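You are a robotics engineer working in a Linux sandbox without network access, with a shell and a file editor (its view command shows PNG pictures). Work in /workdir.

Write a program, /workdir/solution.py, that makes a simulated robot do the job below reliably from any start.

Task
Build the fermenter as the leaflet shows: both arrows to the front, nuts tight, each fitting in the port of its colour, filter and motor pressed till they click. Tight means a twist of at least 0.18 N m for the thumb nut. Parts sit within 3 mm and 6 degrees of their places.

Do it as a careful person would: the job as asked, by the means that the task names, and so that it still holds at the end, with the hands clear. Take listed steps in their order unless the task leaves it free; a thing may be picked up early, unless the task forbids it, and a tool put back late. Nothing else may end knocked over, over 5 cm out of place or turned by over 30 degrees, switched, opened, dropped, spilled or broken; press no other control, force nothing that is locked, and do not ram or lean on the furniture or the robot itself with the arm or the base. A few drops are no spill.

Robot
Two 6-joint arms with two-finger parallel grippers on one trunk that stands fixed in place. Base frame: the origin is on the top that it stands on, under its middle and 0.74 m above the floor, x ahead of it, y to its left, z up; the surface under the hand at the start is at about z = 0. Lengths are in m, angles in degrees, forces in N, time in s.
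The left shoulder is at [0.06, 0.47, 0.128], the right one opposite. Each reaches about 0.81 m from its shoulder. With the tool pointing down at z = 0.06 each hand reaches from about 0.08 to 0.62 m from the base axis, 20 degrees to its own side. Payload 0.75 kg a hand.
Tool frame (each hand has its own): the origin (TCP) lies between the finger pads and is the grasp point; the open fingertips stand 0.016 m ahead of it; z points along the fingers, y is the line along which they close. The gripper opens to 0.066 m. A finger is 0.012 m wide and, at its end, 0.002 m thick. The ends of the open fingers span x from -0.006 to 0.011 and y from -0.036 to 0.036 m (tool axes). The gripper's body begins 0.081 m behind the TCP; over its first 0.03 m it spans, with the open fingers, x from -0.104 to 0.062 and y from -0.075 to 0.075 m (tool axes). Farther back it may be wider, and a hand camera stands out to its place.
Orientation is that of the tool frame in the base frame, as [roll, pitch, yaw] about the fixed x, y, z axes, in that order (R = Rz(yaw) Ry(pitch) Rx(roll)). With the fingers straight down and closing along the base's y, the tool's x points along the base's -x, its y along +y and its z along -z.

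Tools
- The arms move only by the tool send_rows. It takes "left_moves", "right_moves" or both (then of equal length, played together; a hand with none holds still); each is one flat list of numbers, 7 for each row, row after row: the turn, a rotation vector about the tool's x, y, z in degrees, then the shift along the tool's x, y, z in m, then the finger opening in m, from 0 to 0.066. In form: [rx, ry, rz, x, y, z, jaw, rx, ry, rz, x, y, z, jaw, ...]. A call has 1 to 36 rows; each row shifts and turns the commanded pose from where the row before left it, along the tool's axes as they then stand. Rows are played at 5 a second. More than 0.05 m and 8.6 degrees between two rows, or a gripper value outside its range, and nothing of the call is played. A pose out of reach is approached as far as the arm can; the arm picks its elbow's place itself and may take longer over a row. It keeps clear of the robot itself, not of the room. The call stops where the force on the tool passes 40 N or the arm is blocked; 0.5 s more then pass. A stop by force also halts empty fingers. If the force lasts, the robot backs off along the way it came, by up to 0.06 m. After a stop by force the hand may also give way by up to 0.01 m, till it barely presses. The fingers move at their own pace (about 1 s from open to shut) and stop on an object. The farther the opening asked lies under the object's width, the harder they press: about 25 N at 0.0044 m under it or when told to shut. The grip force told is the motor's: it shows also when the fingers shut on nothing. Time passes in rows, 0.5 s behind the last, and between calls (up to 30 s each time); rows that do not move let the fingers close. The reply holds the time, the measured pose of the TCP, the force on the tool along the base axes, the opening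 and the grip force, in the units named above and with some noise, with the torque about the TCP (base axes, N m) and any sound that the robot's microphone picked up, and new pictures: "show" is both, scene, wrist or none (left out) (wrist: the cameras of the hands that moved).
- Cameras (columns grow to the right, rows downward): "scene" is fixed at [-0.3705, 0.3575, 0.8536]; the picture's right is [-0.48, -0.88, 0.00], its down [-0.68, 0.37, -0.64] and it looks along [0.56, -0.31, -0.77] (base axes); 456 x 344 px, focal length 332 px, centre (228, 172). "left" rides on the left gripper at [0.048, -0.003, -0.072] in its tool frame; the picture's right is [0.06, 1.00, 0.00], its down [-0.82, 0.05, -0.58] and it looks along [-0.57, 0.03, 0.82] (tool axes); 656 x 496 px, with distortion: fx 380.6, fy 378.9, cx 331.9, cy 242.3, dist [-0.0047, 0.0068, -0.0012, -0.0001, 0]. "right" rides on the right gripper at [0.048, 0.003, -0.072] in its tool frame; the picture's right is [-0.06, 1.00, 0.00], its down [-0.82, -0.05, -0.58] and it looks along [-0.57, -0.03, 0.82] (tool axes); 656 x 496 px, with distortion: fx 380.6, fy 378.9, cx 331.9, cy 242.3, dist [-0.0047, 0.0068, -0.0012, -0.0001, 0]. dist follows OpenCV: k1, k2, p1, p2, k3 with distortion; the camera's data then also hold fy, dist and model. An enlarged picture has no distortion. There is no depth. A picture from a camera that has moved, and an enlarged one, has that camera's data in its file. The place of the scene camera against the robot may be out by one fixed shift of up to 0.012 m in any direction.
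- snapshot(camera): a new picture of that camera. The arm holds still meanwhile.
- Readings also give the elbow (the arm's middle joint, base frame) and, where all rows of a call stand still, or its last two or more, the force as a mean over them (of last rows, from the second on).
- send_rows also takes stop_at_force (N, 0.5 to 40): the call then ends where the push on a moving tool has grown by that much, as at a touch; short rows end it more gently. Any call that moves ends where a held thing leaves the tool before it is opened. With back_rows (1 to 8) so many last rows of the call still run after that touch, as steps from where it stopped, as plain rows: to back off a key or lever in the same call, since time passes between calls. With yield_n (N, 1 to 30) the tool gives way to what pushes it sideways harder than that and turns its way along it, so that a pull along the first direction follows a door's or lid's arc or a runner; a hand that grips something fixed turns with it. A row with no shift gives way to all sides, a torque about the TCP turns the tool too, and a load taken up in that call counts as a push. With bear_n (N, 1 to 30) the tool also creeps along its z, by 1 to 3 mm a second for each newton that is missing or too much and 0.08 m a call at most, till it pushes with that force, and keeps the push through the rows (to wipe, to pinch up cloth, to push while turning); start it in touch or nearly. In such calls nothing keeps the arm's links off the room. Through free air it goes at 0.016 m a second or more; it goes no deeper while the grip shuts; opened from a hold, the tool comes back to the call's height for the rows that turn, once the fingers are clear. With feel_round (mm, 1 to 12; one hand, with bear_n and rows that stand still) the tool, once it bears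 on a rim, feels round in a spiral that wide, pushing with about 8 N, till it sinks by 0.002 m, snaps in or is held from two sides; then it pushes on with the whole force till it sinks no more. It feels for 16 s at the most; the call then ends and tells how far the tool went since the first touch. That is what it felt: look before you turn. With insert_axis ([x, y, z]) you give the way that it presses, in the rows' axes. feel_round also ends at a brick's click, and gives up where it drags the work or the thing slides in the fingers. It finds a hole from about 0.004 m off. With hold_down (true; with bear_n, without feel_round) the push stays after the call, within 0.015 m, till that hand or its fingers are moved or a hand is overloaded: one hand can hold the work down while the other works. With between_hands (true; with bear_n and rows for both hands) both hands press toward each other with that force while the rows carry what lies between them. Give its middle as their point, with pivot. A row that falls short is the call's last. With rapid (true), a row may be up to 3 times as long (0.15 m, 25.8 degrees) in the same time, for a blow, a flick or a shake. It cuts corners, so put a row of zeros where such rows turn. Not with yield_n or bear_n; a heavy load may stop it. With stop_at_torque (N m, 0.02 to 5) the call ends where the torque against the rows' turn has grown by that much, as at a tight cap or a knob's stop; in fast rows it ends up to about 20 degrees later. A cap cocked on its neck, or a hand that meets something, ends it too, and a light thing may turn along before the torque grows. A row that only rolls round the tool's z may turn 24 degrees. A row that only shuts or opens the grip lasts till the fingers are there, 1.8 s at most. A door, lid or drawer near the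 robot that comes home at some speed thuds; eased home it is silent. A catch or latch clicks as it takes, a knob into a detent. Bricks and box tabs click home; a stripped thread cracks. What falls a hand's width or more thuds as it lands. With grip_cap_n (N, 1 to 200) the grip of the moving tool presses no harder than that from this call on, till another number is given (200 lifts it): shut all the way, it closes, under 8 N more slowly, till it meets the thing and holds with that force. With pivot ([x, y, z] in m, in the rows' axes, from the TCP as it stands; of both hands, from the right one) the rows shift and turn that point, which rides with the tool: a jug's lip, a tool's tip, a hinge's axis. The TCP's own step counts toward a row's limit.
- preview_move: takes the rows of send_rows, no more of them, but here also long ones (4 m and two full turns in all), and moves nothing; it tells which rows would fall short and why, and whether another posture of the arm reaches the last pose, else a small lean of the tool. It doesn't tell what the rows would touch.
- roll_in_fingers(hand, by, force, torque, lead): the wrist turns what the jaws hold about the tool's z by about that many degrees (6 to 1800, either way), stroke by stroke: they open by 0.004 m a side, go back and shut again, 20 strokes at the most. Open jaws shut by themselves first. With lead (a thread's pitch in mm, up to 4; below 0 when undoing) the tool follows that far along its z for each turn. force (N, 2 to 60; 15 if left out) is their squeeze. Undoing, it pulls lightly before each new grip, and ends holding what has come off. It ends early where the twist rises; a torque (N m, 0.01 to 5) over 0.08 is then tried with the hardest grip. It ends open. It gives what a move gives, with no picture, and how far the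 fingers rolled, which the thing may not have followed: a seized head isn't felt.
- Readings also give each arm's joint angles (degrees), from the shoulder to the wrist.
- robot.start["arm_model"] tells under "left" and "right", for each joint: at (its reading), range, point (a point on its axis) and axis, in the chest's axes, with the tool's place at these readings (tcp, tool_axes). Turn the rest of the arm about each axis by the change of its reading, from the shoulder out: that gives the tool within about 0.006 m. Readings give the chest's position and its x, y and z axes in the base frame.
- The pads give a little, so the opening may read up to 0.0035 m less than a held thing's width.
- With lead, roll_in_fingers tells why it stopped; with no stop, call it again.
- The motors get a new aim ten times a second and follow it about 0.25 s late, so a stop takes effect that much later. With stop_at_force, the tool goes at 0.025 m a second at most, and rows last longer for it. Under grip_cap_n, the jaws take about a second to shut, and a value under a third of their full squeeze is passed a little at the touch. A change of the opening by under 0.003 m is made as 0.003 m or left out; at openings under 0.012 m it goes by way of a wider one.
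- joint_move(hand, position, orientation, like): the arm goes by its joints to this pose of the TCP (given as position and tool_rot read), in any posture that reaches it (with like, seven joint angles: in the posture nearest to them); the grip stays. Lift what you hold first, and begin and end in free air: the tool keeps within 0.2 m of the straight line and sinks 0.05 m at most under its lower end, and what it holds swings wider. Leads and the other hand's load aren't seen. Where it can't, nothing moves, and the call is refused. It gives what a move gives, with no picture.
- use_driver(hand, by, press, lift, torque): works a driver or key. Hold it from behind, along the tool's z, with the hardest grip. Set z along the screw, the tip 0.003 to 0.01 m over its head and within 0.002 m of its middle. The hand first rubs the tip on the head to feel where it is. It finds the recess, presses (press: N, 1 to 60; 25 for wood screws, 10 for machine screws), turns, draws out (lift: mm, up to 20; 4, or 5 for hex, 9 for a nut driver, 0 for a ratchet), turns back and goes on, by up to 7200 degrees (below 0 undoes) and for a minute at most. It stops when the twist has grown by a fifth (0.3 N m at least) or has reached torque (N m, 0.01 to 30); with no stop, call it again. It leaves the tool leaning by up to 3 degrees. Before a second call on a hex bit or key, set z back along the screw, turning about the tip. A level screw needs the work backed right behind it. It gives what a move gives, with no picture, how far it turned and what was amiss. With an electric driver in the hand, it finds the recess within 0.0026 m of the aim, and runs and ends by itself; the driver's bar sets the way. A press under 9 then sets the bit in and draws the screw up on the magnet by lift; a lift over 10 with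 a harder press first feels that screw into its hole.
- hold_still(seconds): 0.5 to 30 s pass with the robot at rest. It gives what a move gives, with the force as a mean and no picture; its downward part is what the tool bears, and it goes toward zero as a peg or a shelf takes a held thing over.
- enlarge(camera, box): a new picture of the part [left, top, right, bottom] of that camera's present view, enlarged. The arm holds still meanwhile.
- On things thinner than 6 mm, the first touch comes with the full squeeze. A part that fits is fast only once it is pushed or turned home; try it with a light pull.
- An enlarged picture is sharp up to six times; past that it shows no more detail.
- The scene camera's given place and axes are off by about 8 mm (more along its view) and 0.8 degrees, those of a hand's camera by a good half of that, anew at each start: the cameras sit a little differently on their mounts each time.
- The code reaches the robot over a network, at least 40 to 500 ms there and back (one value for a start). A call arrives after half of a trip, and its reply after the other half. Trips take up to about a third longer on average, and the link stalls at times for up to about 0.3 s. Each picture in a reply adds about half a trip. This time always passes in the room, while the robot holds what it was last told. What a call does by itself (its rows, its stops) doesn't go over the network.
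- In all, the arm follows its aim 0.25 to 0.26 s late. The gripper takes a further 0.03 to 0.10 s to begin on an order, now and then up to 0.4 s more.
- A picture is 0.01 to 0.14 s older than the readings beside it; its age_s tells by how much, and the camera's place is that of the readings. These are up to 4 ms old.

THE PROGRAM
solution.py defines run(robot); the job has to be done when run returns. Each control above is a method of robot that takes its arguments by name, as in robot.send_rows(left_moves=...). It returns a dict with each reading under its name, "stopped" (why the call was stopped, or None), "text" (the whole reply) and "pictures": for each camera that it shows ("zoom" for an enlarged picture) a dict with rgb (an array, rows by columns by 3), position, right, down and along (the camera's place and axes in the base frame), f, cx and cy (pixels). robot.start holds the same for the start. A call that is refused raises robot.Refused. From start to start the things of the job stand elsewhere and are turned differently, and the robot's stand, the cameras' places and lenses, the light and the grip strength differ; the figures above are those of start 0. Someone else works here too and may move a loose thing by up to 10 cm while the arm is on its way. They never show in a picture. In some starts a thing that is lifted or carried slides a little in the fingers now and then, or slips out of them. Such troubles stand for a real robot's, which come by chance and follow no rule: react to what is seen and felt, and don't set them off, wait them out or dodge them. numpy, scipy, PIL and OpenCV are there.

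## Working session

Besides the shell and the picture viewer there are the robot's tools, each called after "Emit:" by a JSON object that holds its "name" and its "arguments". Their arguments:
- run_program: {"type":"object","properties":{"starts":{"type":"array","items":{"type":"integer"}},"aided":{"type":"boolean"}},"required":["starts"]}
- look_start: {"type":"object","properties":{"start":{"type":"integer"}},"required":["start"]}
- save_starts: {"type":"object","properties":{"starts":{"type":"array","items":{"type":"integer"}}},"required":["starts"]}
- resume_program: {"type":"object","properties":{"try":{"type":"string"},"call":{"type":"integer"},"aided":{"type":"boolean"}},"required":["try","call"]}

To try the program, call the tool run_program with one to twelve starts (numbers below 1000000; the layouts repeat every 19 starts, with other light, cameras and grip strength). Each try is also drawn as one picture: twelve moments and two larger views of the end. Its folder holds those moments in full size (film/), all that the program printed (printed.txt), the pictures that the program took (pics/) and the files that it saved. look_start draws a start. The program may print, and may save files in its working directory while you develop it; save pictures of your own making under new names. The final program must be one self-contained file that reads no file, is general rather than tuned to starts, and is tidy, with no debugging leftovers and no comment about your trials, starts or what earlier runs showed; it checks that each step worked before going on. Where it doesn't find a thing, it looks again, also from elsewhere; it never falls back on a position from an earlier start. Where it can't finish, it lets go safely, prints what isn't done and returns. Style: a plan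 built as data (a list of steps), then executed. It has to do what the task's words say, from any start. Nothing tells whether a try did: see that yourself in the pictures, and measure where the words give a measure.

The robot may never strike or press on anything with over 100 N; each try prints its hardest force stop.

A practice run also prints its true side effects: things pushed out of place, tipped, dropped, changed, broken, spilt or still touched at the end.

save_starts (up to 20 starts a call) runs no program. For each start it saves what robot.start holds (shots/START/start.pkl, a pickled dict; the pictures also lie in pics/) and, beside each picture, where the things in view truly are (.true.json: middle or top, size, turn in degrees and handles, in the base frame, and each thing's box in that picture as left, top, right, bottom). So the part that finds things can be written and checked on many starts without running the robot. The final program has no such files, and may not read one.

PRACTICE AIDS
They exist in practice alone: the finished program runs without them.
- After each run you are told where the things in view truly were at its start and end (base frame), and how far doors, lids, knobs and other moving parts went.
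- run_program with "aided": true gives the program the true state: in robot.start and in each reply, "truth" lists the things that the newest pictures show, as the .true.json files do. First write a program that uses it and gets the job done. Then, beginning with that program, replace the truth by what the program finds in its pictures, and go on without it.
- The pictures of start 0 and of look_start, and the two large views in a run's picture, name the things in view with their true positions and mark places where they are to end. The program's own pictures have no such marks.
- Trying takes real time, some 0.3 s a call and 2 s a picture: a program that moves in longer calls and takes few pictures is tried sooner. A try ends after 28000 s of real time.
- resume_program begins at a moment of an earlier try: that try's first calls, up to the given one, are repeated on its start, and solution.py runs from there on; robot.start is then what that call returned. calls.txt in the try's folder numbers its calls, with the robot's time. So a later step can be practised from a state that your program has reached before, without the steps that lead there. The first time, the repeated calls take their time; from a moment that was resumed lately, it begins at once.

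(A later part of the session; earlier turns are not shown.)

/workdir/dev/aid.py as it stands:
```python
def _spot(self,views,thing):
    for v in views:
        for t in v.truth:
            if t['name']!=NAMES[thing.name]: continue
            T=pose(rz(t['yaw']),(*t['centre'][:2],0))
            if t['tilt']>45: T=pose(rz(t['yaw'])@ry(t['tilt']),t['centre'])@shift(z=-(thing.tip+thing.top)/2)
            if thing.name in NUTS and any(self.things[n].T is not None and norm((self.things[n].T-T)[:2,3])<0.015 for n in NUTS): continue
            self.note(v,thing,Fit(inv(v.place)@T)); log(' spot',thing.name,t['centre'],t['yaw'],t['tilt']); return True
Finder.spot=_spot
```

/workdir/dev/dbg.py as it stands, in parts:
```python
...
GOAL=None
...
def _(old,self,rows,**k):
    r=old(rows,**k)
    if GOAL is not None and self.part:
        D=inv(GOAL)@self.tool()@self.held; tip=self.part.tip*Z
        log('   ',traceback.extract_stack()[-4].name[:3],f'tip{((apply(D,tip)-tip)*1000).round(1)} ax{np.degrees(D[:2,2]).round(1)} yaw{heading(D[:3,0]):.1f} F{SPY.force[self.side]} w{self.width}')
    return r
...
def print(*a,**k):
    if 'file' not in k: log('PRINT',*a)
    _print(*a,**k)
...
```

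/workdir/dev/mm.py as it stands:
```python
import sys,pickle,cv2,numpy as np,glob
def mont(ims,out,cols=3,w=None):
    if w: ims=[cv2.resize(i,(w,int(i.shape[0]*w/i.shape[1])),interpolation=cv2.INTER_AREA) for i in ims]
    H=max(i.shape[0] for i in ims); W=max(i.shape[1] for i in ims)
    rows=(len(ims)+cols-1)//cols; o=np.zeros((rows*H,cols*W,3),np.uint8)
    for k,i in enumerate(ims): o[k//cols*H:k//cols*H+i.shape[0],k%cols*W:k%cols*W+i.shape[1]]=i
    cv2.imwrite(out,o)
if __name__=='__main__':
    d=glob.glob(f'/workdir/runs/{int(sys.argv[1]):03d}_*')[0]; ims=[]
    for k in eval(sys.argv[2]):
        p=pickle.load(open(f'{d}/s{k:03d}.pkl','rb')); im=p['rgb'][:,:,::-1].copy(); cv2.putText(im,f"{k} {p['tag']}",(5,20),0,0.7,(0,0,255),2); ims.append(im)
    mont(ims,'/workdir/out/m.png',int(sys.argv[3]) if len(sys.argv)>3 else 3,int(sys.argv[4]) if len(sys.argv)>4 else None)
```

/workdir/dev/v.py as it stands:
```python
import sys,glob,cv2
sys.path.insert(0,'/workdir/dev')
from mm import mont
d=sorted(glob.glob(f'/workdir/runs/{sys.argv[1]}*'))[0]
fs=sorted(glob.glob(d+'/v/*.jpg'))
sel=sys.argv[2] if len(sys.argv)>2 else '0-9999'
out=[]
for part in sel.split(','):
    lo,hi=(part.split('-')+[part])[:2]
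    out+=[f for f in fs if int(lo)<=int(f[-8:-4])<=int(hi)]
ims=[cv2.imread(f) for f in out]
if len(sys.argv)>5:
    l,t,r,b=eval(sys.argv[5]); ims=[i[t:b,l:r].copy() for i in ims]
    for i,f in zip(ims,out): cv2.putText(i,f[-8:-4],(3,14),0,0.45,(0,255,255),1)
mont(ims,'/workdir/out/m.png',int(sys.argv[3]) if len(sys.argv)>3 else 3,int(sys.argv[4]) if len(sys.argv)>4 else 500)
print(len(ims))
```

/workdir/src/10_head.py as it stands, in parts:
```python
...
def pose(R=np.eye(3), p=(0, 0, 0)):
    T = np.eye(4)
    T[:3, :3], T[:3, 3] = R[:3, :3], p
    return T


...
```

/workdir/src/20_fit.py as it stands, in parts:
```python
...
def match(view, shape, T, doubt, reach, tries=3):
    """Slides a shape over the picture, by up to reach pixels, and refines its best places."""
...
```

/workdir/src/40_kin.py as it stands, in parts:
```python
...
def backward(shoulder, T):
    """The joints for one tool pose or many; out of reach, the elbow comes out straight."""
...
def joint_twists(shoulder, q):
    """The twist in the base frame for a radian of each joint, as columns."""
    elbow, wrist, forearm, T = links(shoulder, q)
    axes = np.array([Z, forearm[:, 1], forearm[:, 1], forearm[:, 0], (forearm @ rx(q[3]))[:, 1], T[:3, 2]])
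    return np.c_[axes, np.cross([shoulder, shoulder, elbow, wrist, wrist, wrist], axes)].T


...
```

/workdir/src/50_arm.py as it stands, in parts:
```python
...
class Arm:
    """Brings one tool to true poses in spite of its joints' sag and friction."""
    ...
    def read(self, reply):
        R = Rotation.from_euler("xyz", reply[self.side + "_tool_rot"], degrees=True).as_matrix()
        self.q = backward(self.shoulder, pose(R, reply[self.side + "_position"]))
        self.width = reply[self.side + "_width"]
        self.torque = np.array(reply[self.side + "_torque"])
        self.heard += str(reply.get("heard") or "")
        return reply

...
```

Emit:
{"name": "run_program", "arguments": {"starts": [1], "aided": true}}

```text
start 1: the program ran to its end; ended at 732 s after 563 calls; force stops 0; side effects: ferm plate is still touched; picture: runs/020_start1/film.png
truly, at the start (base frame, m): stirrer shaft middle [0.278, 0.176, 0.073], turned -12.0 degrees; head plate middle [0.06, 0.198, 0.017], turned 100.0 degrees; acidity probe middle [0.247, -0.389, 0.082], turned -84.0 degrees; oxygen probe middle [0.241, -0.335, 0.082], turned -84.0 degrees; temperature probe middle [0.186, -0.341, 0.084], turned -84.0 degrees; air pipe middle [0.18, -0.286, 0.079], turned -84.0 degrees; condenser middle [0.235, -0.28, 0.131], turned -84.0 degrees; thumb nut middle [0.15, 0.347, 0.009], turned -88.0 degrees; thumb nut middle [0.18, 0.295, 0.009], turned 129.0 degrees; air filter middle [0.192, -0.395, 0.122], turned 96.0 degrees; stirrer motor middle [0.035, -0.254, 0.018], turned 71.0 degrees; reagent jar cap middle [0.548, 0.56, 0.098], turned -75.0 degrees; probe holder middle [0.213, -0.338, 0.057], turned -84.0 degrees; reagent jar middle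 [0.548, 0.56, 0.052], turned -75.0 degrees; glass slide carton middle [0.548, -0.63, 0.014], turned -83.0 degrees; leaflet middle [0.491, 0.164, 0.133], turned -85.0 degrees
truly, at the end (base frame, m): stirrer shaft middle [0.167, -0.049, 0.109], turned -35.0 degrees; head plate middle [0.247, 0.463, 0.31], turned -25.0 degrees; acidity probe middle [0.247, -0.389, 0.082], turned -84.0 degrees; oxygen probe middle [0.241, -0.335, 0.082], turned -84.0 degrees; temperature probe middle [0.186, -0.341, 0.084], turned -84.0 degrees; air pipe middle [0.18, -0.286, 0.079], turned -84.0 degrees; condenser middle [0.235, -0.28, 0.131], turned -84.0 degrees; thumb nut middle [0.18, 0.295, 0.009], turned 129.0 degrees; air filter middle [0.192, -0.395, 0.122], turned 96.0 degrees; stirrer motor middle [0.035, -0.254, 0.018], turned 71.0 degrees; probe holder middle [0.213, -0.338, 0.057], turned -84.0 degrees; reagent jar cap middle [0.548, 0.56, 0.098], turned -75.0 degrees; reagent jar middle [0.548, 0.56, 0.052], turned -75.0 degrees
place shaft: the shaft does not go into its seat
place plate: the plate does not go into its seat
place plate: the plate does not go into its seat
place plate: the plate does not go into its seat
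place plate: the plate does not go into its seat
place plate: the plate does not go into its seat
Not done: place plate, place first nut, tighten first nut, place second nut, tighten second nut, place yellow, place blue, place red, place green, place condenser, place filter, click filter, place motor, click motor
```

```bash
cd /workdir && cut -c1-190 runs/020_start1/log.txt | head -62; grep -n "STEP\|END" runs/020_start1/log.txt
```

```text
0 STEP survey None t=0 real=0
19  spot stand [0.168, -0.05, 0.079] -90.0 0
19  spot holder [0.213, -0.338, 0.057] -84.0 0
19  spot leaflet [0.491, 0.164, 0.133] -85.0 0
19  spot shaft [0.278, 0.176, 0.073] -12.0 0
19  spot plate [0.06, 0.198, 0.017] 100.0 0
19  spot motor [0.035, -0.254, 0.018] 71.0 90
19  spot first nut [0.15, 0.347, 0.009] -88.0 0
19  spot second nut [0.18, 0.295, 0.009] 129.0 0
21   fit r stand 240/334 p[160.7 -58.7  -4.5] ax[1.9 1.2] yaw-92.0 d [-7.3 -8.7 -4.5] ERR[-7.3 -8.7 -4.5] true[0.168, -0.05, 0.079] y-90 t0
23   fit r stand 270/312 p[179.8 -47.1   0.2] ax[-0.6 -0. ] yaw-92.1 d [2.9 2.6 0.3] ERR[11.8  2.9  0.2] true[0.168, -0.05, 0.079] y-90 t0
25   fit r holder 354/423 p[ 218.7 -338.9    1.6] ax[-0.1 -0.1] yaw-84.5 d [ 5.7 -0.9  1.6] ERR[ 5.7 -0.9  1.6] true[0.213, -0.338, 0.057] y-84 t0
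27   fit r holder 360/421 p[ 217.1 -339.9    0.1] ax[ 0.  -0.2] yaw-84.5 d [-0.8  0.3 -0.1] ERR[ 4.1 -1.9  0.1] true[0.213, -0.338, 0.057] y-84 t0
30   fit l stand 82/329 p[151.3 -44.   -0.9] ax[ 0.7 -0.6] yaw-90.3 d [-25.    6.4  -1.2] ERR[-16.7   6.   -0.9] true[0.168, -0.05, 0.079] y-90 t0
32   fit l stand 112/286 p[152.6 -50.2   4.4] ax[3.2 0.5] yaw-89.7 d [-23.7   0.3   4. ] ERR[-15.4  -0.2   4.4] true[0.168, -0.05, 0.079] y-90 t0
34   fit l plate 427/432 p[ 53.  208.3  -0.9] ax[ 3.6 -1. ] yaw105.1 d [-7.  10.3 -0.9] ERR[-5.9 10.  -0.9] true[0.06, 0.198, 0.017] y100 t0
36   fit l plate 447/455 p[ 71.  204.4   0.3] ax[0.2 0. ] yaw104.2 d [-1.6  2.3  0.2] ERR[11.1  6.4  0.3] true[0.06, 0.198, 0.017] y100 t0
36 STEP place shaft t=64 real=47
36  way shaft 5.7 left tilt -20 0.8s
38   fit l shaft 81/90 p[287.8 183.3  -1.1] ax[ 0.6 -0.1] yaw-11.1 d [ 9.8  7.3 -1.1] ERR[10.5  7.2 -1.1] true[0.278, 0.176, 0.073] y-12 t0
40   fit l shaft 57/73 p[287.5 183.3  -1.2] ax[0.3 0. ] yaw-10.9 d [-0.2 -0.  -0.1] ERR[ 9.9  7.4 -1.2] true[0.278, 0.176, 0.073] y-12 t0
44   closed 0.009 33.2
47   fit l stand 0/0 p[176.3 -50.4   0.3] ax[-0.  0.] yaw-90.7 d [-0.  0.  0.] ERR[ 8.3 -0.4  0.3] true[0.168, -0.05, 0.079] y-90 t0
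47   hand l shaft 37/51 [ 0.1  0.2 -0.1 -1.1  0.2 -1. ] ax [-0.4 -0.2] ERR[15.7  4.8  1.4] true[0.159, -0.055, 0.233] y-32 t1 before ERR[15.5  5.2  0.1] tr
48     fol tip[  1.6  -1.  103.8] ax[ 0.3 -0.2] yaw-0.3 F[4.0, -20.3, 8.3] w0.009
49     fol tip[ -0.3  -0.4 103.7] ax[0.6 0.1] yaw-0.1 F[-0.6, -2.6, -6.7] w0.009
50     fol tip[ -1.4  -0.8 103.6] ax[0.7 0.4] yaw0.1 F[-2.7, 9.2, -9.5] w0.009
51     fol tip[ -0.1  -0.4 112.6] ax[0.  0.2] yaw0.1 F[-3.3, 17.2, -11.9] w0.009
52     fol tip[  1.9   0.6 105.5] ax[0.  0.2] yaw-0.1 F[2.8, -15.5, 5.1] w0.009
53     fol tip[  0.7   0.4 103.4] ax[0.3 0.2] yaw-0.1 F[4.0, -20.4, 6.6] w0.009
54     fol tip[ -1.2   0.  103.3] ax[0.5 0.3] yaw-0.1 F[-0.3, -2.4, -6.8] w0.009
55     fol tip[ -2.3  -0.  109.5] ax[0.5 0.2] yaw0.0 F[-3.4, 15.3, -10.8] w0.009
56     fol tip[  4.4   2.7 102.8] ax[-1.5 -0.3] yaw-0.1 F[3.0, -13.6, 11.5] w0.009
57     pre tip[  2.4   3.4 102.6] ax[-1.3 -0.1] yaw0.5 F[0.0, 0.1, 8.5] w0.0093
58     pre tip[ -0.1   3.8 101.8] ax[-1.   0.3] yaw1.3 F[0.2, 0.5, 9.3] w0.0093
58  lowered False
60   fit l stand 0/0 p[176.3 -50.4   0.3] ax[-0.  0.] yaw-90.7 d [ 0. -0.  0.] ERR[ 8.3 -0.4  0.3] true[0.168, -0.05, 0.079] y-90 t0
60   hand l shaft 39/55 [ 0.5 -0.7 -0.2  0.1 -0.  -0.2] ax [0.3 1.1] ERR[15.8  5.8  1.4] true[0.163, -0.057, 0.232] y-34 t1 before ERR[16.1  6.3  1.2] tr
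61     fol tip[  2.7   1.1 106.5] ax[-0.2 -0.2] yaw-0.3 F[3.2, -13.1, 3.2] w0.0093
62     fol tip[  0.6  -0.3 103.9] ax[ 0.2 -0.2] yaw-0.3 F[4.9, -20.8, 7.6] w0.0093
63     fol tip[ -0.6  -0.7 104.3] ax[ 0.3 -0.1] yaw-0.2 F[2.6, -9.2, -1.6] w0.0093
64     fol tip[ -1.7  -0.3 106.2] ax[ 0.4 -0.2] yaw-0.2 F[-1.9, 7.6, -7.2] w0.0093
65     fol tip[  0.5   0.2 111. ] ax[-0.2 -0.3] yaw-0.2 F[-2.7, 15.5, -11.3] w0.0093
66     fol tip[  2.5   0.2 104.2] ax[-0.3 -0.2] yaw-0.3 F[4.1, -20.7, 8.1] w0.0093
67     fol tip[ -0.   -0.1 103.9] ax[-0.1 -0.3] yaw-0.3 F[3.8, -21.7, 7.4] w0.0093
68     fol tip[ -2.5  -1.1 105.8] ax[ 0.2 -0.1] yaw-0.2 F[-2.7, 11.0, -9.4] w0.0093
69     fol tip[  2.9   0.9 103.3] ax[-1.3 -0.3] yaw0.0 F[1.9, -15.5, 10.9] w0.0093
70     pre tip[  0.4   1.7 102.5] ax[-1.1  0.1] yaw1.0 F[-0.9, 6.7, 2.3] w0.0093
71     pre tip[ -3.2   2.2 102. ] ax[-0.6  0.5] yaw2.0 F[0.0, -2.1, 8.5] w0.0093
71  lowered False
73   fit l stand 0/0 p[176.3 -50.4   0.3] ax[ 0. -0.] yaw-90.7 d [0. 0. 0.] ERR[ 8.3 -0.4  0.3] true[0.168, -0.05, 0.079] y-90 t0
73   hand l shaft 43/55 [ 0.   0.2 -0.  -0.4 -0.2 -0.1] ax [0.1 0.4] ERR[15.   5.5  1.6] true[0.162, -0.054, 0.235] y-34 t1 before ERR[15.3  5.7  1.4] tr
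74     fol tip[  2.2   0.6 105.4] ax[ 0.3 -0.2] yaw-0.2 F[4.7, -17.2, 6.3] w0.0093
75     fol tip[  0.5   0.1 103.8] ax[ 0.4 -0.1] yaw-0.0 F[3.0, -15.9, 3.8] w0.0093
76     fol tip[ -2.   -0.4 105.8] ax[0.7 0. ] yaw0.1 F[-0.6, 2.6, -7.8] w0.0093
77     fol tip[ -0.1  -0.8 110.5] ax[ 0.2 -0. ] yaw-0.2 F[-4.1, 16.3, -10.5] w0.0093
78     fol tip[  1.7   0.  106.1] ax[ 0.1 -0.2] yaw-0.2 F[4.1, -13.8, 5.1] w0.0093
79     fol tip[  1.1   0.  103.7] ax[ 0.2 -0.1] yaw-0.3 F[4.7, -21.0, 7.8] w0.0093
80     fol tip[  0.8  -0.4 103.7] ax[0.2 0. ] yaw-0.2 F[2.6, -10.9, -1.3] w0.0093
81     fol tip[ -1.4  -0.6 103.9] ax[0.5 0.1] yaw-0.2 F[1.1, -4.2, -6.1] w0.0093
82     fol tip[  1.    0.8 103.5] ax[-1.  -0.2] yaw0.1 F[2.6, -15.6, 10.6] w0.0093
83     pre tip[ -3.2   2.1 102. ] ax[-0.5  0.1] yaw1.1 F[0.5, 2.4, 2.6] w0.0093
1:0 STEP survey None t=0 real=0
18:36 STEP place shaft t=64 real=47
162:178 STEP place plate t=238 real=220
571:562 STEP stand_back None t=725 real=800
573:563 END t=732 real=807
```

```bash
cd /workdir && cat > dev/fr.py <<'EOF'
exec(open('/workdir/dev/lib.py').read())
import re,ast
def calls(run):
    out=[]
    for l in open(glob.glob(f'/workdir/runs/{run}*/calls.log')[0]):
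        m=re.match(r"(\d+) send_rows (\{.*?\}) (\{.*?\}) ",l)
        if not m: continue
        k=ast.literal_eval(m[2]); d=ast.literal_eval(m[3]); side='left' if 'left_moves' in k else 'right'
        sh=np.array([0.06,0.47*(1 if side=='left' else -1),0.128])
        T=pose(Rotation.from_euler('xyz',d['tool_rot'],degrees=True).as_matrix(),d['position']); q=backward(sh,T)
        F=np.array(d['contact_force']); tau=joint_twists(sh,q).T@np.r_[np.cross(T[:3,3],F)+d['torque'],F]
        out.append((int(m[1]),side,q,tau))
    return out
if __name__=='__main__':
    last={}
    for n,side,q,tau in calls(sys.argv[1]):
        if int(sys.argv[2])<=n<=int(sys.argv[3]): print(n,side[0],q.round(0),'dq',(q-last.get(side,q)).round(2),'tau',tau.round(2),'deg',(tau/Arm.STIFFNESS).round(2))
        last[side]=q
EOF
python dev/fr.py 020 46 56;  python dev/fr.py 020 61 68; sed -n 162,200p runs/020_start1/log.txt | cut -c1-170
```

```text
46 l [-79.  24.  47.  -0.  90. -10.] dq [-27.17  33.73 -69.06   3.36  34.52  -6.47] tau [0.03 1.23 2.88 0.   2.46 0.03] deg [0.04 0.27 0.73 0.   3.8  0.19]
48 l [-79.  23.  53.  -0.  85. -10.] dq [ 0.1  -0.95  5.71 -0.24 -4.62 -0.26] tau [-0.03 -1.25 -5.05 -0.02 -4.13  0.04] deg [-0.04 -0.27 -1.28 -0.01 -6.4   0.21]
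49 l [-79.  23.  53.  -1.  85. -10.] dq [ 0.21  0.1  -0.25 -0.17  0.52 -0.01] tau [-0.52  3.52  1.75 -0.16 -0.38 -0.04] deg [-0.69  0.76  0.44 -0.12 -0.58 -0.25]
50 l [-78.  23.  53.  -1.  86. -10.] dq [ 0.17 -0.09  0.14 -0.32  0.09 -0.01] tau [-0.38  3.45  4.23 -0.05  2.16 -0.04] deg [-0.5   0.75  1.07 -0.04  3.35 -0.23]
51 l [-78.  23.  52.  -1.  86. -10.] dq [ 0.01 -0.09 -1.48  0.03  0.86  0.03] tau [ 0.02  3.48  5.87 -0.1   3.84 -0.  ] deg [ 0.03  0.75  1.48 -0.08  5.95 -0.01]
52 l [-78.  23.  53.  -1.  85. -10.] dq [ 0.07  0.1   1.25 -0.06 -1.34  0.19] tau [-0.2  -0.27 -3.37 -0.24 -3.05 -0.02] deg [-0.27 -0.06 -0.85 -0.18 -4.72 -0.09]
53 l [-78.  23.  53.  -1.  85. -10.] dq [-0.03 -0.13  0.58  0.07 -0.23 -0.05] tau [-0.08 -0.4  -4.53 -0.21 -4.1  -0.03] deg [-0.1  -0.09 -1.14 -0.15 -6.34 -0.16]
54 l [-78.  23.  53.  -1.  85. -10.] dq [ 0.04 -0.07  0.07 -0.07  0.3   0.02] tau [-0.41  3.58  1.83 -0.3  -0.31 -0.04] deg [-0.55  0.77  0.46 -0.22 -0.48 -0.22]
55 l [-78.  23.  52.  -1.  86. -10.] dq [-0.05 -0.01 -1.19  0.14  1.12 -0.07] tau [-0.14  3.21  5.33  0.05  3.42 -0.  ] deg [-0.19  0.69  1.34  0.03  5.29 -0.01]
56 l [-78.  21.  57.  -1.  81. -10.] dq [ 0.12 -1.64  4.43  0.02 -4.83  0.01] tau [ 0.12 -3.88 -5.59 -0.12 -3.1  -0.05] deg [ 0.16 -0.84 -1.41 -0.09 -4.8  -0.3 ]
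61 l [-79.  24.  52.  -0.  86. -10.] dq [-0.52 -0.05  3.4   0.64 -2.52  0.02] tau [ 0.24  0.24 -2.58 -0.06 -2.69  0.01] deg [ 0.32  0.05 -0.65 -0.04 -4.17  0.03]
62 l [-79.  23.  53.  -0.  86. -10.] dq [-0.13 -0.35  0.98  0.05 -0.32 -0.05] tau [ 0.38 -0.84 -4.9   0.04 -4.27 -0.01] deg [ 0.5  -0.18 -1.24  0.03 -6.61 -0.04]
63 l [-79.  23.  52.  -0.  86. -10.] dq [-0.   -0.   -0.11 -0.    0.31 -0.11] tau [ 0.36  2.01 -0.66  0.03 -1.84  0.  ] deg [ 0.48  0.44 -0.17  0.02 -2.85  0.01]
64 l [-79.  23.  52.   0.  86. -10.] dq [ 0.01 -0.11 -0.21  0.1   0.33 -0.  ] tau [-0.23  2.6   3.33 -0.19  1.83 -0.01] deg [-0.31  0.56  0.84 -0.14  2.84 -0.04]
65 l [-79.  23.  51.   0.  87. -10.] dq [-0.   -0.   -0.8   0.01  0.19  0.03] tau [ 0.18  3.52  5.53 -0.04  3.52 -0.03] deg [ 0.25  0.76  1.4  -0.03  5.45 -0.15]
66 l [-79.  23.  53.  -0.  85. -10.] dq [ 0.02  0.04  1.28 -0.1  -1.34  0.02] tau [-0.02 -1.08 -5.    0.06 -4.19  0.04] deg [-0.03 -0.23 -1.26  0.04 -6.48  0.23]
67 l [-79.  23.  54.   0.  85. -10.] dq [-0.03 -0.54  0.9   0.09 -0.24 -0.04] tau [-0.24 -0.72 -5.05 -0.01 -4.46  0.01] deg [-0.32 -0.16 -1.27 -0.01 -6.91  0.05]
68 l [-79.  23.  53.  -0.  86. -10.] dq [-0.01  0.03 -0.52 -0.07  0.89 -0.03] tau [-0.25  3.22  4.48 -0.08  2.59 -0.01] deg [-0.34  0.7   1.13 -0.06  4.01 -0.07]
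178 STEP place plate t=238 real=220
178  way plate 6.3 left tilt -10 0.7s
181   fit l plate 396/407 p[ 71.1 201.5   0.8] ax[-0.2  0.2] yaw101.8 d [ 0.4 -0.3  0.6] ERR[11.   3.5  0.8] true[0.06, 0.198, 0.017] y100 t0
183   fit l plate 325/349 p[ 71.  202.    0.5] ax[-0.2  0.2] yaw101.8 d [-0.   0.5 -0.3] ERR[11.   4.   0.5] true[0.06, 0.198, 0.017] y100 t0
186   closed 0.0246 32.8
190   fit l stand 0/0 p[176.3 -50.4   0.3] ax[0. 0.] yaw-90.7 d [ 0. -0. -0.] ERR[ 8.3 -0.4  0.3] true[0.168, -0.05, 0.079] y-90 t0
190   hand l plate 43/187 [-0.   0.3 -0.1 -1.3  0.2  0.6] ax [ 0.5 -0.9] ERR[15.2  5.9  1.8] true[0.161, -0.058, 0.215] y-85 t1 before ERR[14.3  7.   2.1] tr
191     fol tip[ 3.4  0.2 45.8] ax[-0.2  0. ] yaw-0.1 F[3.8, -19.9, 9.6] w0.0237
192     fol tip[ 1.3  0.1 45.7] ax[-0.1  0. ] yaw-0.1 F[4.6, -23.8, 7.5] w0.0237
193     fol tip[-1.1 -0.4 45.7] ax[0.2 0. ] yaw-0.1 F[4.0, -23.4, 5.4] w0.0237
194     fol tip[-1.8 -0.3 47.8] ax[0.2 0.1] yaw-0.0 F[-3.6, 17.1, -12.1] w0.0237
195     fol tip[ 0.1  0.2 50.3] ax[0.  0.1] yaw-0.0 F[-2.1, 13.7, -9.1] w0.0237
196     fol tip[ 1.   1.2 49.9] ax[-0.1 -0.1] yaw0.2 F[2.6, -10.8, 2.4] w0.0237
197     fol tip[ 0.5  1.  45.9] ax[ 0.  -0.2] yaw0.3 F[5.0, -21.2, 7.8] w0.0237
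198     fol tip[-0.6  1.  46. ] ax[ 0.3 -0.1] yaw0.4 F[2.2, -10.4, -1.9] w0.0237
199     fol tip[-0.7  0.8 45.7] ax[-1.2 -0.4] yaw0.0 F[2.4, -13.7, 11.8] w0.0237
200     pre tip[-0.7  0.9 45.7] ax[-1.3 -0.5] yaw0.0 F[2.9, -12.5, 11.2] w0.0237
201     pre tip[-1.6  0.5 45.7] ax[-1.1 -0.4] yaw0.0 F[3.2, -13.5, 16.2] w0.0237
201  lowered False
203   fit l stand 0/0 p[176.3 -50.4   0.3] ax[-0.  0.] yaw-90.7 d [0. 0. 0.] ERR[ 8.3 -0.4  0.3] true[0.168, -0.05, 0.079] y-90 t0
203   hand l plate 41/191 [ 0.5 -3.  -0.4  1.7 -1.   1.8] ax [-0.8  3.2] ERR[13.7  7.   0.1] true[0.16, -0.055, 0.219] y-85 t1 before ERR[15.1  6.5  2.2] tr
204     fol tip[ 0.8  0.2 52.3] ax[-0.2  0. ] yaw-0.1 F[2.2, -10.3, 2.8] w0.0237
205     fol tip[ 0.6  0.4 45.6] ax[0.  0.1] yaw-0.2 F[4.3, -19.9, 8.5] w0.0237
206     fol tip[-0.4  0.4 45.8] ax[ 0.2 -0.1] yaw-0.1 F[-0.3, 2.4, -7.0] w0.0237
207     fol tip[-1.   0.5 46.5] ax[0.3 0. ] yaw-0.1 F[-3.7, 16.5, -10.4] w0.0237
208     fol tip[-0.4  0.4 50.2] ax[ 0.1 -0.1] yaw-0.1 F[-4.1, 19.0, -11.8] w0.0237
209     fol tip[ 0.2 -0.1 45.6] ax[0.7 0.1] yaw-0.0 F[-2.8, 20.4, -10.6] w0.0237
210     fol tip[ 0.1 -0.5 45.6] ax[ 0.8 -0. ] yaw-0.1 F[-1.1, 10.1, -8.8] w0.0237
211     fol tip[ 0.6 -0.2 50.6] ax[ 0.5 -0.1] yaw-0.1 F[-3.5, 17.5, -11.8] w0.0237
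212     fol tip[ 1.7 -0.  45.3] ax[-1.3 -0.2] yaw-0.0 F[2.7, -14.7, 12.9] w0.0237
213     pre tip[ 1.2 -0.2 45.3] ax[-1.3 -0.2] yaw0.0 F[-1.7, 8.5, 1.4] w0.0237
214     pre tip[ 0.9 -0.3 45.3] ax[-1.  -0.2] yaw-0.1 F[1.4, -5.0, 10.1] w0.0237
214  lowered False
216   fit l stand 0/0 p[176.3 -50.4   0.3] ax[-0. -0.] yaw-90.7 d [0. 0. 0.] ERR[ 8.3 -0.4  0.3] true[0.168, -0.05, 0.079] y-90 t0
216   hand l plate 39/191 [ 0.5 -3.  -0.3  1.5 -0.9  1.5] ax [-1.1  3.2] ERR[13.6  7.2 -0.6] true[0.161, -0.056, 0.22] y-84 t1 before ERR[14.9  6.7  1.2] tr
217     fol tip[ 2.3 -0.7 50.8] ax[-0.1 -0. ] yaw-0.1 F[2.2, -12.8, 4.0] w0.0237
218     fol tip[ 1.5 -1.2 45.5] ax[ 0.1 -0. ] yaw-0.2 F[4.1, -22.5, 7.4] w0.0237
219     fol tip[ 0.4 -0.9 45.4] ax[0.4 0.1] yaw-0.3 F[0.9, -5.9, -3.5] w0.0237
220     fol tip[-1.7  1.2 48.7] ax[0.6 0. ] yaw-0.3 F[-1.7, 8.6, -7.9] w0.0237
```

```bash
cd /workdir && python dev/v.py 020 0-19,30,32,47,190 4 480
```

```text
12
```

View /workdir/out/m.png

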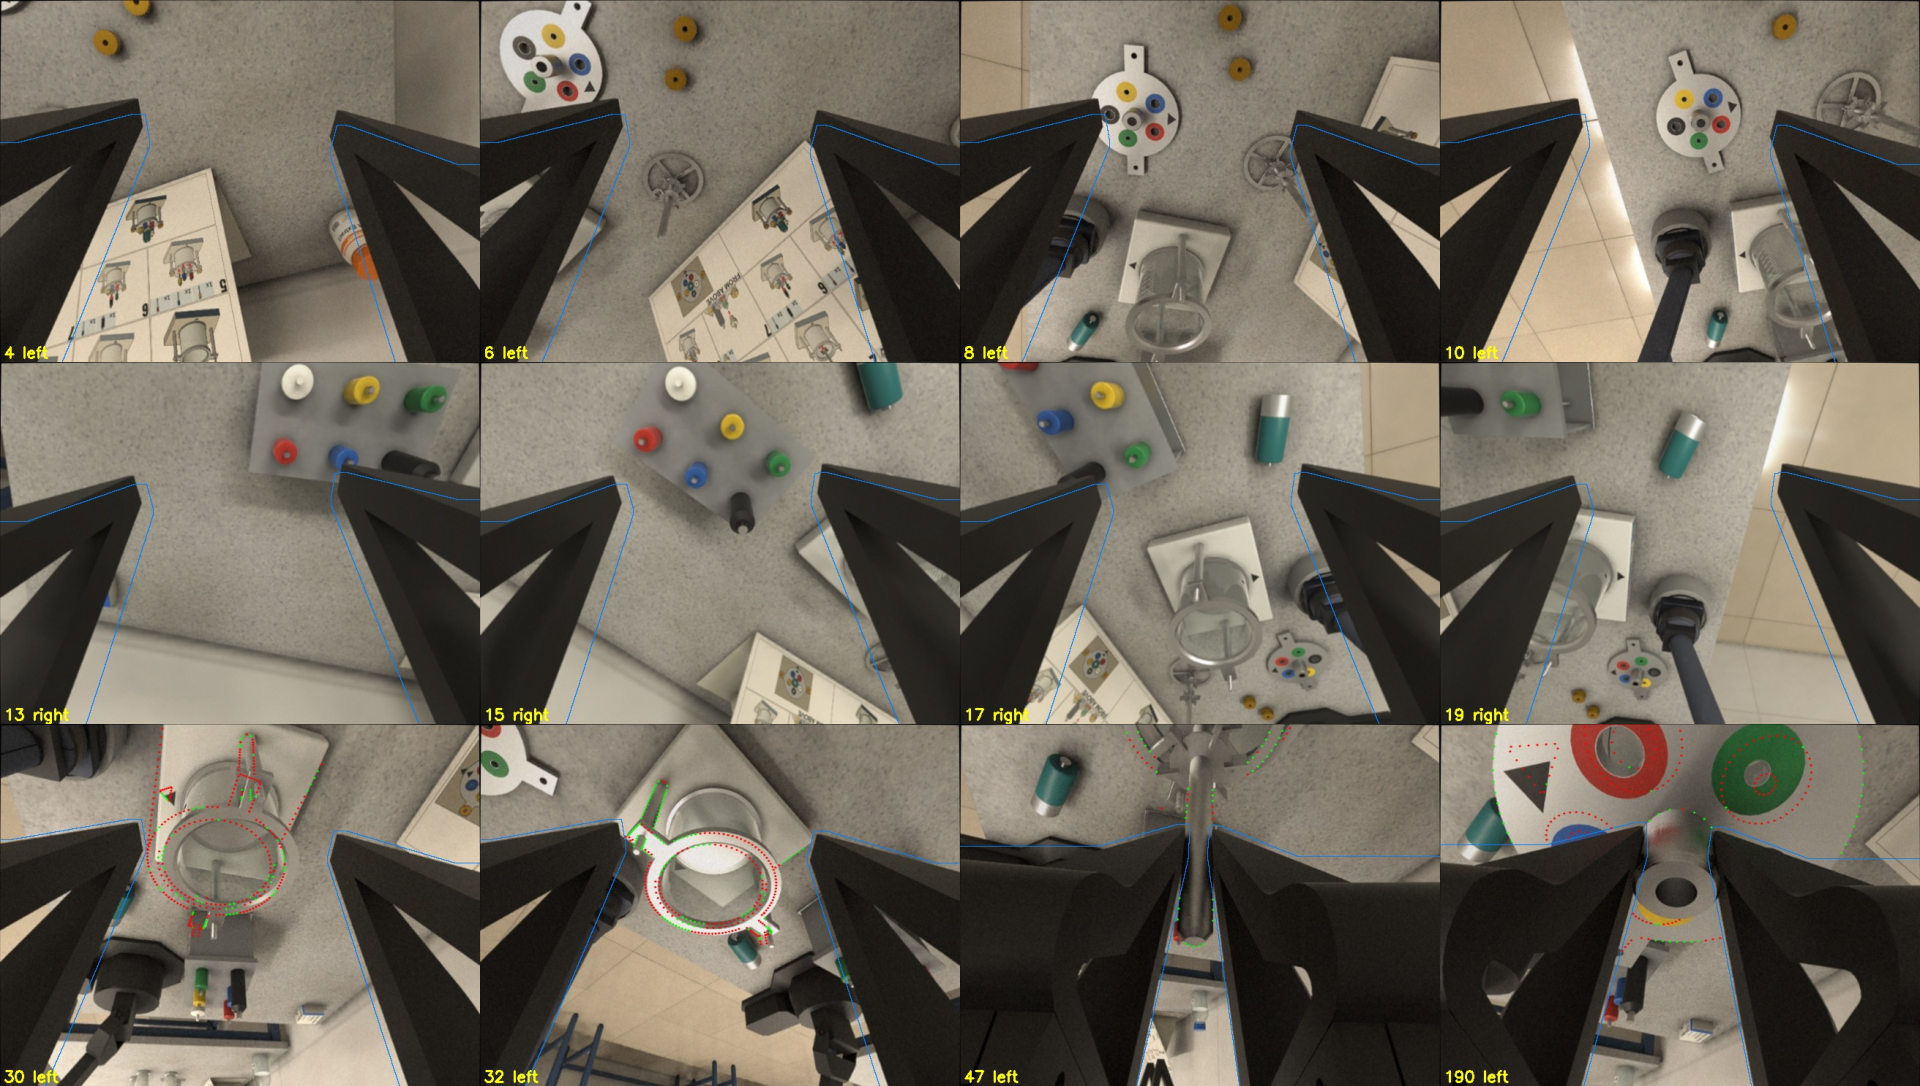

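```bash
cd /workdir && python - <<'EOF'
s=open('dev/dbg.py').read()
s=s.replace("""    r=old(rows,**k)
    if GOAL""","""    r=old(rows,**k)
    pickle.dump((SPY.n,self.side,self.aim,self.q,self.part and self.part.name,len(rows),GOAL is not None,SPY.force[self.side]),open('joints.pkl','ab'))
    if GOAL""")
open('dev/dbg.py','w').write(s)
EOF
(cat src/*.py dev/dbg.py dev/aid.py; echo 'STOP=("place","shaft")') > solution.py
```

```text
(no output)
```

Emit:
{"name": "run_program", "arguments": {"starts": [2,4,5,8,10,12,15,18], "aided": true}}

```text
start 2: the program ran to its end; ended at 69 s after 35 calls; force stops 0; side effects: none; picture: runs/021_start2/film.png
truly, at the start (base frame, m): stirrer shaft middle [0.214, 0.162, 0.073], turned 39.0 degrees; head plate middle [0.012, 0.25, 0.017], turned -62.0 degrees; acidity probe middle [0.29, -0.343, 0.082], turned -79.0 degrees; oxygen probe middle [0.28, -0.289, 0.082], turned -79.0 degrees; temperature probe middle [0.225, -0.3, 0.084], turned -79.0 degrees; air pipe middle [0.215, -0.245, 0.079], turned -79.0 degrees; condenser middle [0.27, -0.235, 0.131], turned -79.0 degrees; thumb nut middle [0.16, 0.282, 0.009], turned -53.0 degrees; thumb nut middle [0.218, 0.264, 0.009], turned 89.0 degrees; air filter middle [0.235, -0.354, 0.122], turned 101.0 degrees; stirrer motor middle [0.02, -0.248, 0.018], turned 19.0 degrees; probe holder middle [0.252, -0.294, 0.057], turned -79.0 degrees; reagent jar cap middle [0.548, 0.56, 0.098], turned -75.0 degrees; reagent jar middle [0.548, 0.56, 0.052], turned -75.0 degrees; leaflet middle [0.505, 0.167, 0.133], turned -90.0 degrees
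truly, at the end (base frame, m): stirrer shaft middle [0.214, 0.162, 0.073], turned 39.0 degrees; head plate middle [0.012, 0.25, 0.017], turned -62.0 degrees; acidity probe middle [0.29, -0.343, 0.082], turned -79.0 degrees; oxygen probe middle [0.28, -0.289, 0.082], turned -79.0 degrees; temperature probe middle [0.225, -0.3, 0.084], turned -79.0 degrees; air pipe middle [0.215, -0.245, 0.079], turned -79.0 degrees; condenser middle [0.27, -0.235, 0.131], turned -79.0 degrees; thumb nut middle [0.16, 0.282, 0.009], turned -53.0 degrees; thumb nut middle [0.218, 0.264, 0.009], turned 89.0 degrees; air filter middle [0.235, -0.354, 0.122], turned 101.0 degrees; stirrer motor middle [0.02, -0.248, 0.018], turned 19.0 degrees; probe holder middle [0.252, -0.294, 0.057], turned -79.0 degrees; fermenter stand middle [0.168, -0.05, 0.079], turned -90.0 degrees; glass slide carton middle [0.548, -0.63, 0.014], turned -83.0 degrees

start 4: the program ran to its end; ended at 68 s after 35 calls; force stops 0; side effects: none; picture: runs/021_start4/film.png
truly, at the start (base frame, m): stirrer shaft middle [0.235, 0.379, 0.073], turned -152.0 degrees; head plate middle [0.075, 0.161, 0.017], turned 173.0 degrees; acidity probe middle [0.21, -0.364, 0.082], turned -126.0 degrees; oxygen probe middle [0.243, -0.32, 0.082], turned -126.0 degrees; temperature probe middle [0.197, -0.287, 0.084], turned -126.0 degrees; air pipe middle [0.23, -0.243, 0.079], turned -126.0 degrees; condenser middle [0.275, -0.275, 0.131], turned -126.0 degrees; thumb nut middle [0.091, 0.279, 0.009], turned 98.0 degrees; thumb nut middle [0.218, 0.209, 0.009], turned 161.0 degrees; air filter middle [0.165, -0.332, 0.122], turned 54.0 degrees; stirrer motor middle [0.009, -0.178, 0.018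], turned 41.0 degrees; probe holder middle [0.22, -0.304, 0.057], turned -126.0 degrees; reagent jar cap middle [0.548, 0.56, 0.098], turned -75.0 degrees; reagent jar middle [0.548, 0.56, 0.052], turned -75.0 degrees; leaflet middle [0.458, 0.154, 0.133], turned -104.0 degrees; fermenter stand middle [0.168, -0.05, 0.079], turned -90.0 degrees
truly, at the end (base frame, m): stirrer shaft middle [0.235, 0.379, 0.073], turned -152.0 degrees; head plate middle [0.075, 0.161, 0.017], turned 173.0 degrees; acidity probe middle [0.21, -0.364, 0.082], turned -126.0 degrees; oxygen probe middle [0.243, -0.32, 0.082], turned -126.0 degrees; temperature probe middle [0.197, -0.287, 0.084], turned -126.0 degrees; air pipe middle [0.23, -0.243, 0.079], turned -126.0 degrees; condenser middle [0.275, -0.275, 0.131], turned -126.0 degrees; thumb nut middle [0.091, 0.279, 0.009], turned 98.0 degrees; thumb nut middle [0.218, 0.209, 0.009], turned 161.0 degrees; air filter middle [0.165, -0.332, 0.122], turned 54.0 degrees; stirrer motor middle [0.009, -0.178, 0.018], turned 41.0 degrees; fermenter stand middle [0.168, -0.05, 0.079], turned -90.0 degrees; probe holder middle [0.22, -0.304, 0.057], turned -126.0 degrees; leaflet middle [0.458, 0.154, 0.133], turned -104.0 degrees

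start 5: the program ran to its end; ended at 85 s after 36 calls; force stops 0; side effects: none; picture: runs/021_start5/film.png
truly, at the start (base frame, m): stirrer shaft middle [0.19, 0.284, 0.073], turned -65.0 degrees; head plate middle [0.018, 0.277, 0.017], turned -114.0 degrees; acidity probe middle [0.332, -0.281, 0.082], turned -72.0 degrees; oxygen probe middle [0.314, -0.229, 0.082], turned -72.0 degrees; temperature probe middle [0.261, -0.247, 0.084], turned -72.0 degrees; air pipe middle [0.244, -0.195, 0.079], turned -72.0 degrees; condenser middle [0.297, -0.177, 0.131], turned -72.0 degrees; thumb nut middle [0.184, 0.4, 0.009], turned 147.0 degrees; thumb nut middle [0.24, 0.378, 0.009], turned 77.0 degrees; air filter middle [0.279, -0.299, 0.122], turned 108.0 degrees; stirrer motor middle [0.096, -0.184, 0.018], turned 106.0 degrees; probe holder middle [0.288, -0.238, 0.057], turned -72.0 degrees; fermenter stand middle [0.168, 0.05, 0.079], turned -90.0 degrees; leaflet middle [0.452, 0.331, 0.133], turned -76.0 degrees
truly, at the end (base frame, m): stirrer shaft middle [0.19, 0.284, 0.073], turned -65.0 degrees; head plate middle [0.018, 0.277, 0.017], turned -114.0 degrees; acidity probe middle [0.332, -0.281, 0.082], turned -72.0 degrees; oxygen probe middle [0.314, -0.229, 0.082], turned -72.0 degrees; temperature probe middle [0.261, -0.247, 0.084], turned -72.0 degrees; air pipe middle [0.244, -0.195, 0.079], turned -72.0 degrees; condenser middle [0.297, -0.177, 0.131], turned -72.0 degrees; thumb nut middle [0.184, 0.4, 0.009], turned 147.0 degrees; thumb nut middle [0.24, 0.378, 0.009], turned 77.0 degrees; air filter middle [0.279, -0.299, 0.122], turned 108.0 degrees; stirrer motor middle [0.096, -0.184, 0.018], turned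 106.0 degrees; fermenter stand middle [0.168, 0.05, 0.079], turned -90.0 degrees; probe holder middle [0.288, -0.238, 0.057], turned -72.0 degrees; glass slide carton middle [0.548, -0.53, 0.014], turned -83.0 degrees

start 8: the program ran to its end; ended at 70 s after 36 calls; force stops 0; side effects: none; picture: runs/021_start8/film.png
truly, at the start (base frame, m): stirrer shaft middle [0.178, 0.243, 0.073], turned 91.0 degrees; head plate middle [0.017, 0.275, 0.017], turned 98.0 degrees; acidity probe middle [0.281, -0.235, 0.082], turned -73.0 degrees; temperature probe middle [0.211, -0.199, 0.084], turned -73.0 degrees; air pipe middle [0.194, -0.147, 0.079], turned -73.0 degrees; condenser middle [0.248, -0.13, 0.131], turned -73.0 degrees; thumb nut middle [0.257, 0.323, 0.009], turned 74.0 degrees; thumb nut middle [0.212, 0.407, 0.009], turned -64.0 degrees; air filter middle [0.227, -0.252, 0.122], turned 107.0 degrees; stirrer motor middle [0.078, -0.283, 0.018], turned -113.0 degrees; probe holder middle [0.237, -0.191, 0.057], turned -73.0 degrees; fermenter stand middle [0.168, 0.05, 0.079], turned -90.0 degrees; leaflet middle [0.405, 0.369, 0.133], turned -88.0 degrees; glass slide carton middle [0.548, -0.53, 0.014], turned -83.0 degrees
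truly, at the end (base frame, m): stirrer shaft middle [0.178, 0.243, 0.073], turned 91.0 degrees; head plate middle [0.017, 0.275, 0.017], turned 98.0 degrees; acidity probe middle [0.281, -0.235, 0.082], turned -73.0 degrees; temperature probe middle [0.211, -0.199, 0.084], turned -73.0 degrees; air pipe middle [0.194, -0.147, 0.079], turned -73.0 degrees; condenser middle [0.248, -0.13, 0.131], turned -73.0 degrees; thumb nut middle [0.257, 0.323, 0.009], turned 74.0 degrees; air filter middle [0.227, -0.252, 0.122], turned 107.0 degrees; stirrer motor middle [0.078, -0.283, 0.018], turned -113.0 degrees; fermenter stand middle [0.168, 0.05, 0.079], turned -90.0 degrees; leaflet middle [0.405, 0.369, 0.133], turned -88.0 degrees; probe holder middle [0.237, -0.191, 0.057], turned -73.0 degrees; glass slide carton middle [0.548, -0.53, 0.014], turned -83.0 degrees

start 10: the program ran to its end; ended at 76 s after 36 calls; force stops 0; side effects: none; picture: runs/021_start10/film.png
truly, at the start (base frame, m): stirrer shaft middle [0.249, 0.254, 0.073], turned -166.0 degrees; head plate middle [0.07, 0.265, 0.017], turned -94.0 degrees; acidity probe middle [0.347, -0.274, 0.082], turned -54.0 degrees; oxygen probe middle [0.315, -0.23, 0.082], turned -54.0 degrees; temperature probe middle [0.269, -0.263, 0.084], turned -54.0 degrees; air pipe middle [0.237, -0.219, 0.079], turned -54.0 degrees; condenser middle [0.282, -0.186, 0.131], turned -54.0 degrees; thumb nut middle [0.273, 0.41, 0.009], turned 63.0 degrees; thumb nut middle [0.216, 0.345, 0.009], turned 149.0 degrees; air filter middle [0.302, -0.307, 0.122], turned 126.0 degrees; stirrer motor middle [0.09, -0.189, 0.018], turned -3.0 degrees; probe holder middle [0.292, -0.246, 0.057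], turned -54.0 degrees; leaflet middle [0.455, 0.292, 0.133], turned -90.0 degrees; fermenter stand middle [0.168, 0.05, 0.079], turned -90.0 degrees
truly, at the end (base frame, m): stirrer shaft middle [0.249, 0.254, 0.073], turned -166.0 degrees; head plate middle [0.07, 0.265, 0.017], turned -94.0 degrees; acidity probe middle [0.347, -0.274, 0.082], turned -54.0 degrees; oxygen probe middle [0.315, -0.23, 0.082], turned -54.0 degrees; temperature probe middle [0.269, -0.263, 0.084], turned -54.0 degrees; air pipe middle [0.237, -0.219, 0.079], turned -54.0 degrees; condenser middle [0.282, -0.186, 0.131], turned -54.0 degrees; thumb nut middle [0.273, 0.41, 0.009], turned 63.0 degrees; thumb nut middle [0.216, 0.345, 0.009], turned 149.0 degrees; air filter middle [0.302, -0.307, 0.122], turned 126.0 degrees; stirrer motor middle [0.09, -0.189, 0.018], turned -3.0 degrees; fermenter stand middle [0.168, 0.05, 0.079], turned -90.0 degrees; probe holder middle [0.292, -0.246, 0.057], turned -54.0 degrees; leaflet middle [0.455, 0.292, 0.133], turned -90.0 degrees; glass slide carton middle [0.548, -0.53, 0.014], turned -83.0 degrees

start 12: the program ran to its end; ended at 64 s after 35 calls; force stops 0; side effects: none; picture: runs/021_start12/film.png
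truly, at the start (base frame, m): stirrer shaft middle [0.196, 0.166, 0.073], turned -47.0 degrees; head plate middle [0.037, 0.25, 0.017], turned -99.0 degrees; acidity probe middle [0.353, -0.384, 0.082], turned -83.0 degrees; oxygen probe middle [0.346, -0.33, 0.082], turned -83.0 degrees; temperature probe middle [0.29, -0.337, 0.084], turned -83.0 degrees; air pipe middle [0.284, -0.282, 0.079], turned -83.0 degrees; condenser middle [0.339, -0.275, 0.131], turned -83.0 degrees; thumb nut middle [0.151, 0.304, 0.009], turned -18.0 degrees; thumb nut middle [0.201, 0.284, 0.009], turned -112.0 degrees; air filter middle [0.297, -0.391, 0.122], turned 97.0 degrees; stirrer motor middle [0.055, -0.258, 0.018], turned -122.0 degrees; probe holder middle [0.318, -0.333, 0.057], turned -83.0 degrees; reagent jar cap middle [0.548, 0.56, 0.098], turned -75.0 degrees; reagent jar middle [0.548, 0.56, 0.052], turned -75.0 degrees; glass slide carton middle [0.548, -0.63, 0.014], turned -83.0 degrees
truly, at the end (base frame, m): stirrer shaft middle [0.196, 0.166, 0.073], turned -47.0 degrees; head plate middle [0.037, 0.25, 0.017], turned -99.0 degrees; acidity probe middle [0.353, -0.384, 0.082], turned -83.0 degrees; oxygen probe middle [0.346, -0.33, 0.082], turned -83.0 degrees; temperature probe middle [0.29, -0.337, 0.084], turned -83.0 degrees; air pipe middle [0.284, -0.282, 0.079], turned -83.0 degrees; condenser middle [0.339, -0.275, 0.131], turned -83.0 degrees; thumb nut middle [0.151, 0.304, 0.009], turned -18.0 degrees; air filter middle [0.297, -0.391, 0.122], turned 97.0 degrees; stirrer motor middle [0.055, -0.258, 0.018], turned -122.0 degrees; probe holder middle [0.318, -0.333, 0.057], turned -83.0 degrees; fermenter stand middle [0.168, -0.05,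 0.079], turned -90.0 degrees; leaflet middle [0.438, 0.093, 0.133], turned -77.0 degrees

start 15: the program ran to its end; ended at 87 s after 36 calls; force stops 0; side effects: none; picture: runs/021_start15/film.png
truly, at the start (base frame, m): stirrer shaft middle [0.283, 0.203, 0.073], turned -88.0 degrees; head plate middle [0.111, 0.234, 0.017], turned 1.0 degrees; acidity probe middle [0.262, -0.325, 0.082], turned -74.0 degrees; oxygen probe middle [0.246, -0.272, 0.082], turned -74.0 degrees; temperature probe middle [0.193, -0.287, 0.084], turned -74.0 degrees; air pipe middle [0.177, -0.235, 0.079], turned -74.0 degrees; condenser middle [0.231, -0.219, 0.131], turned -74.0 degrees; thumb nut middle [0.326, 0.373, 0.009], turned 102.0 degrees; air filter middle [0.208, -0.34, 0.122], turned 106.0 degrees; stirrer motor middle [0.018, -0.292, 0.018], turned 89.0 degrees; probe holder middle [0.219, -0.28, 0.057], turned -74.0 degrees; fermenter stand middle [0.168, 0.0, 0.079], turned -90.0 degrees; leaflet middle [0.487, 0.298, 0.133], turned -85.0 degrees
truly, at the end (base frame, m): stirrer shaft middle [0.283, 0.203, 0.073], turned -88.0 degrees; head plate middle [0.111, 0.234, 0.017], turned 1.0 degrees; acidity probe middle [0.262, -0.325, 0.082], turned -74.0 degrees; oxygen probe middle [0.246, -0.272, 0.082], turned -74.0 degrees; temperature probe middle [0.193, -0.287, 0.084], turned -74.0 degrees; air pipe middle [0.177, -0.235, 0.079], turned -74.0 degrees; condenser middle [0.231, -0.219, 0.131], turned -74.0 degrees; thumb nut middle [0.185, 0.359, 0.009], turned 72.0 degrees; thumb nut middle [0.326, 0.373, 0.009], turned 102.0 degrees; air filter middle [0.208, -0.34, 0.122], turned 106.0 degrees; stirrer motor middle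 [0.018, -0.292, 0.018], turned 89.0 degrees; fermenter stand middle [0.168, 0.0, 0.079], turned -90.0 degrees; probe holder middle [0.219, -0.28, 0.057], turned -74.0 degrees; leaflet middle [0.487, 0.298, 0.133], turned -85.0 degrees; glass slide carton middle [0.548, -0.58, 0.014], turned -83.0 degrees

start 18: the program ran to its end; ended at 69 s after 35 calls; force stops 0; side effects: none; picture: runs/021_start18/film.png
truly, at the start (base frame, m): stirrer shaft middle [0.237, 0.17, 0.073], turned -19.0 degrees; head plate middle [0.007, 0.201, 0.017], turned -75.0 degrees; acidity probe middle [0.336, -0.366, 0.082], turned -55.0 degrees; oxygen probe middle [0.305, -0.321, 0.082], turned -55.0 degrees; temperature probe middle [0.259, -0.353, 0.084], turned -55.0 degrees; air pipe middle [0.227, -0.308, 0.079], turned -55.0 degrees; condenser middle [0.273, -0.276, 0.131], turned -55.0 degrees; thumb nut middle [0.153, 0.299, 0.009], turned 162.0 degrees; air filter middle [0.291, -0.398, 0.122], turned 125.0 degrees; stirrer motor middle [0.006, -0.214, 0.018], turned -126.0 degrees; probe holder middle [0.282, -0.337, 0.057], turned -55.0 degrees; leaflet middle [0.435, 0.264, 0.133], turned -89.0 degrees; reagent jar cap middle [0.548, 0.56, 0.098], turned -75.0 degrees; reagent jar middle [0.548, 0.56, 0.052], turned -75.0 degrees; fermenter stand middle [0.168, -0.05, 0.079], turned -90.0 degrees
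truly, at the end (base frame, m): stirrer shaft middle [0.237, 0.17, 0.073], turned -19.0 degrees; head plate middle [0.007, 0.201, 0.017], turned -75.0 degrees; acidity probe middle [0.336, -0.366, 0.082], turned -55.0 degrees; oxygen probe middle [0.305, -0.321, 0.082], turned -55.0 degrees; temperature probe middle [0.259, -0.353, 0.084], turned -55.0 degrees; air pipe middle [0.227, -0.308, 0.079], turned -55.0 degrees; condenser middle [0.273, -0.276, 0.131], turned -55.0 degrees; thumb nut middle [0.153, 0.299, 0.009], turned 162.0 degrees; air filter middle [0.291, -0.398, 0.122], turned 125.0 degrees; stirrer motor middle [0.006, -0.214, 0.018], turned -126.0 degrees; probe holder middle [0.282, -0.337, 0.057], turned -55.0 degrees; fermenter stand middle [0.168, -0.05, 0.079], turned -90.0 degrees
```

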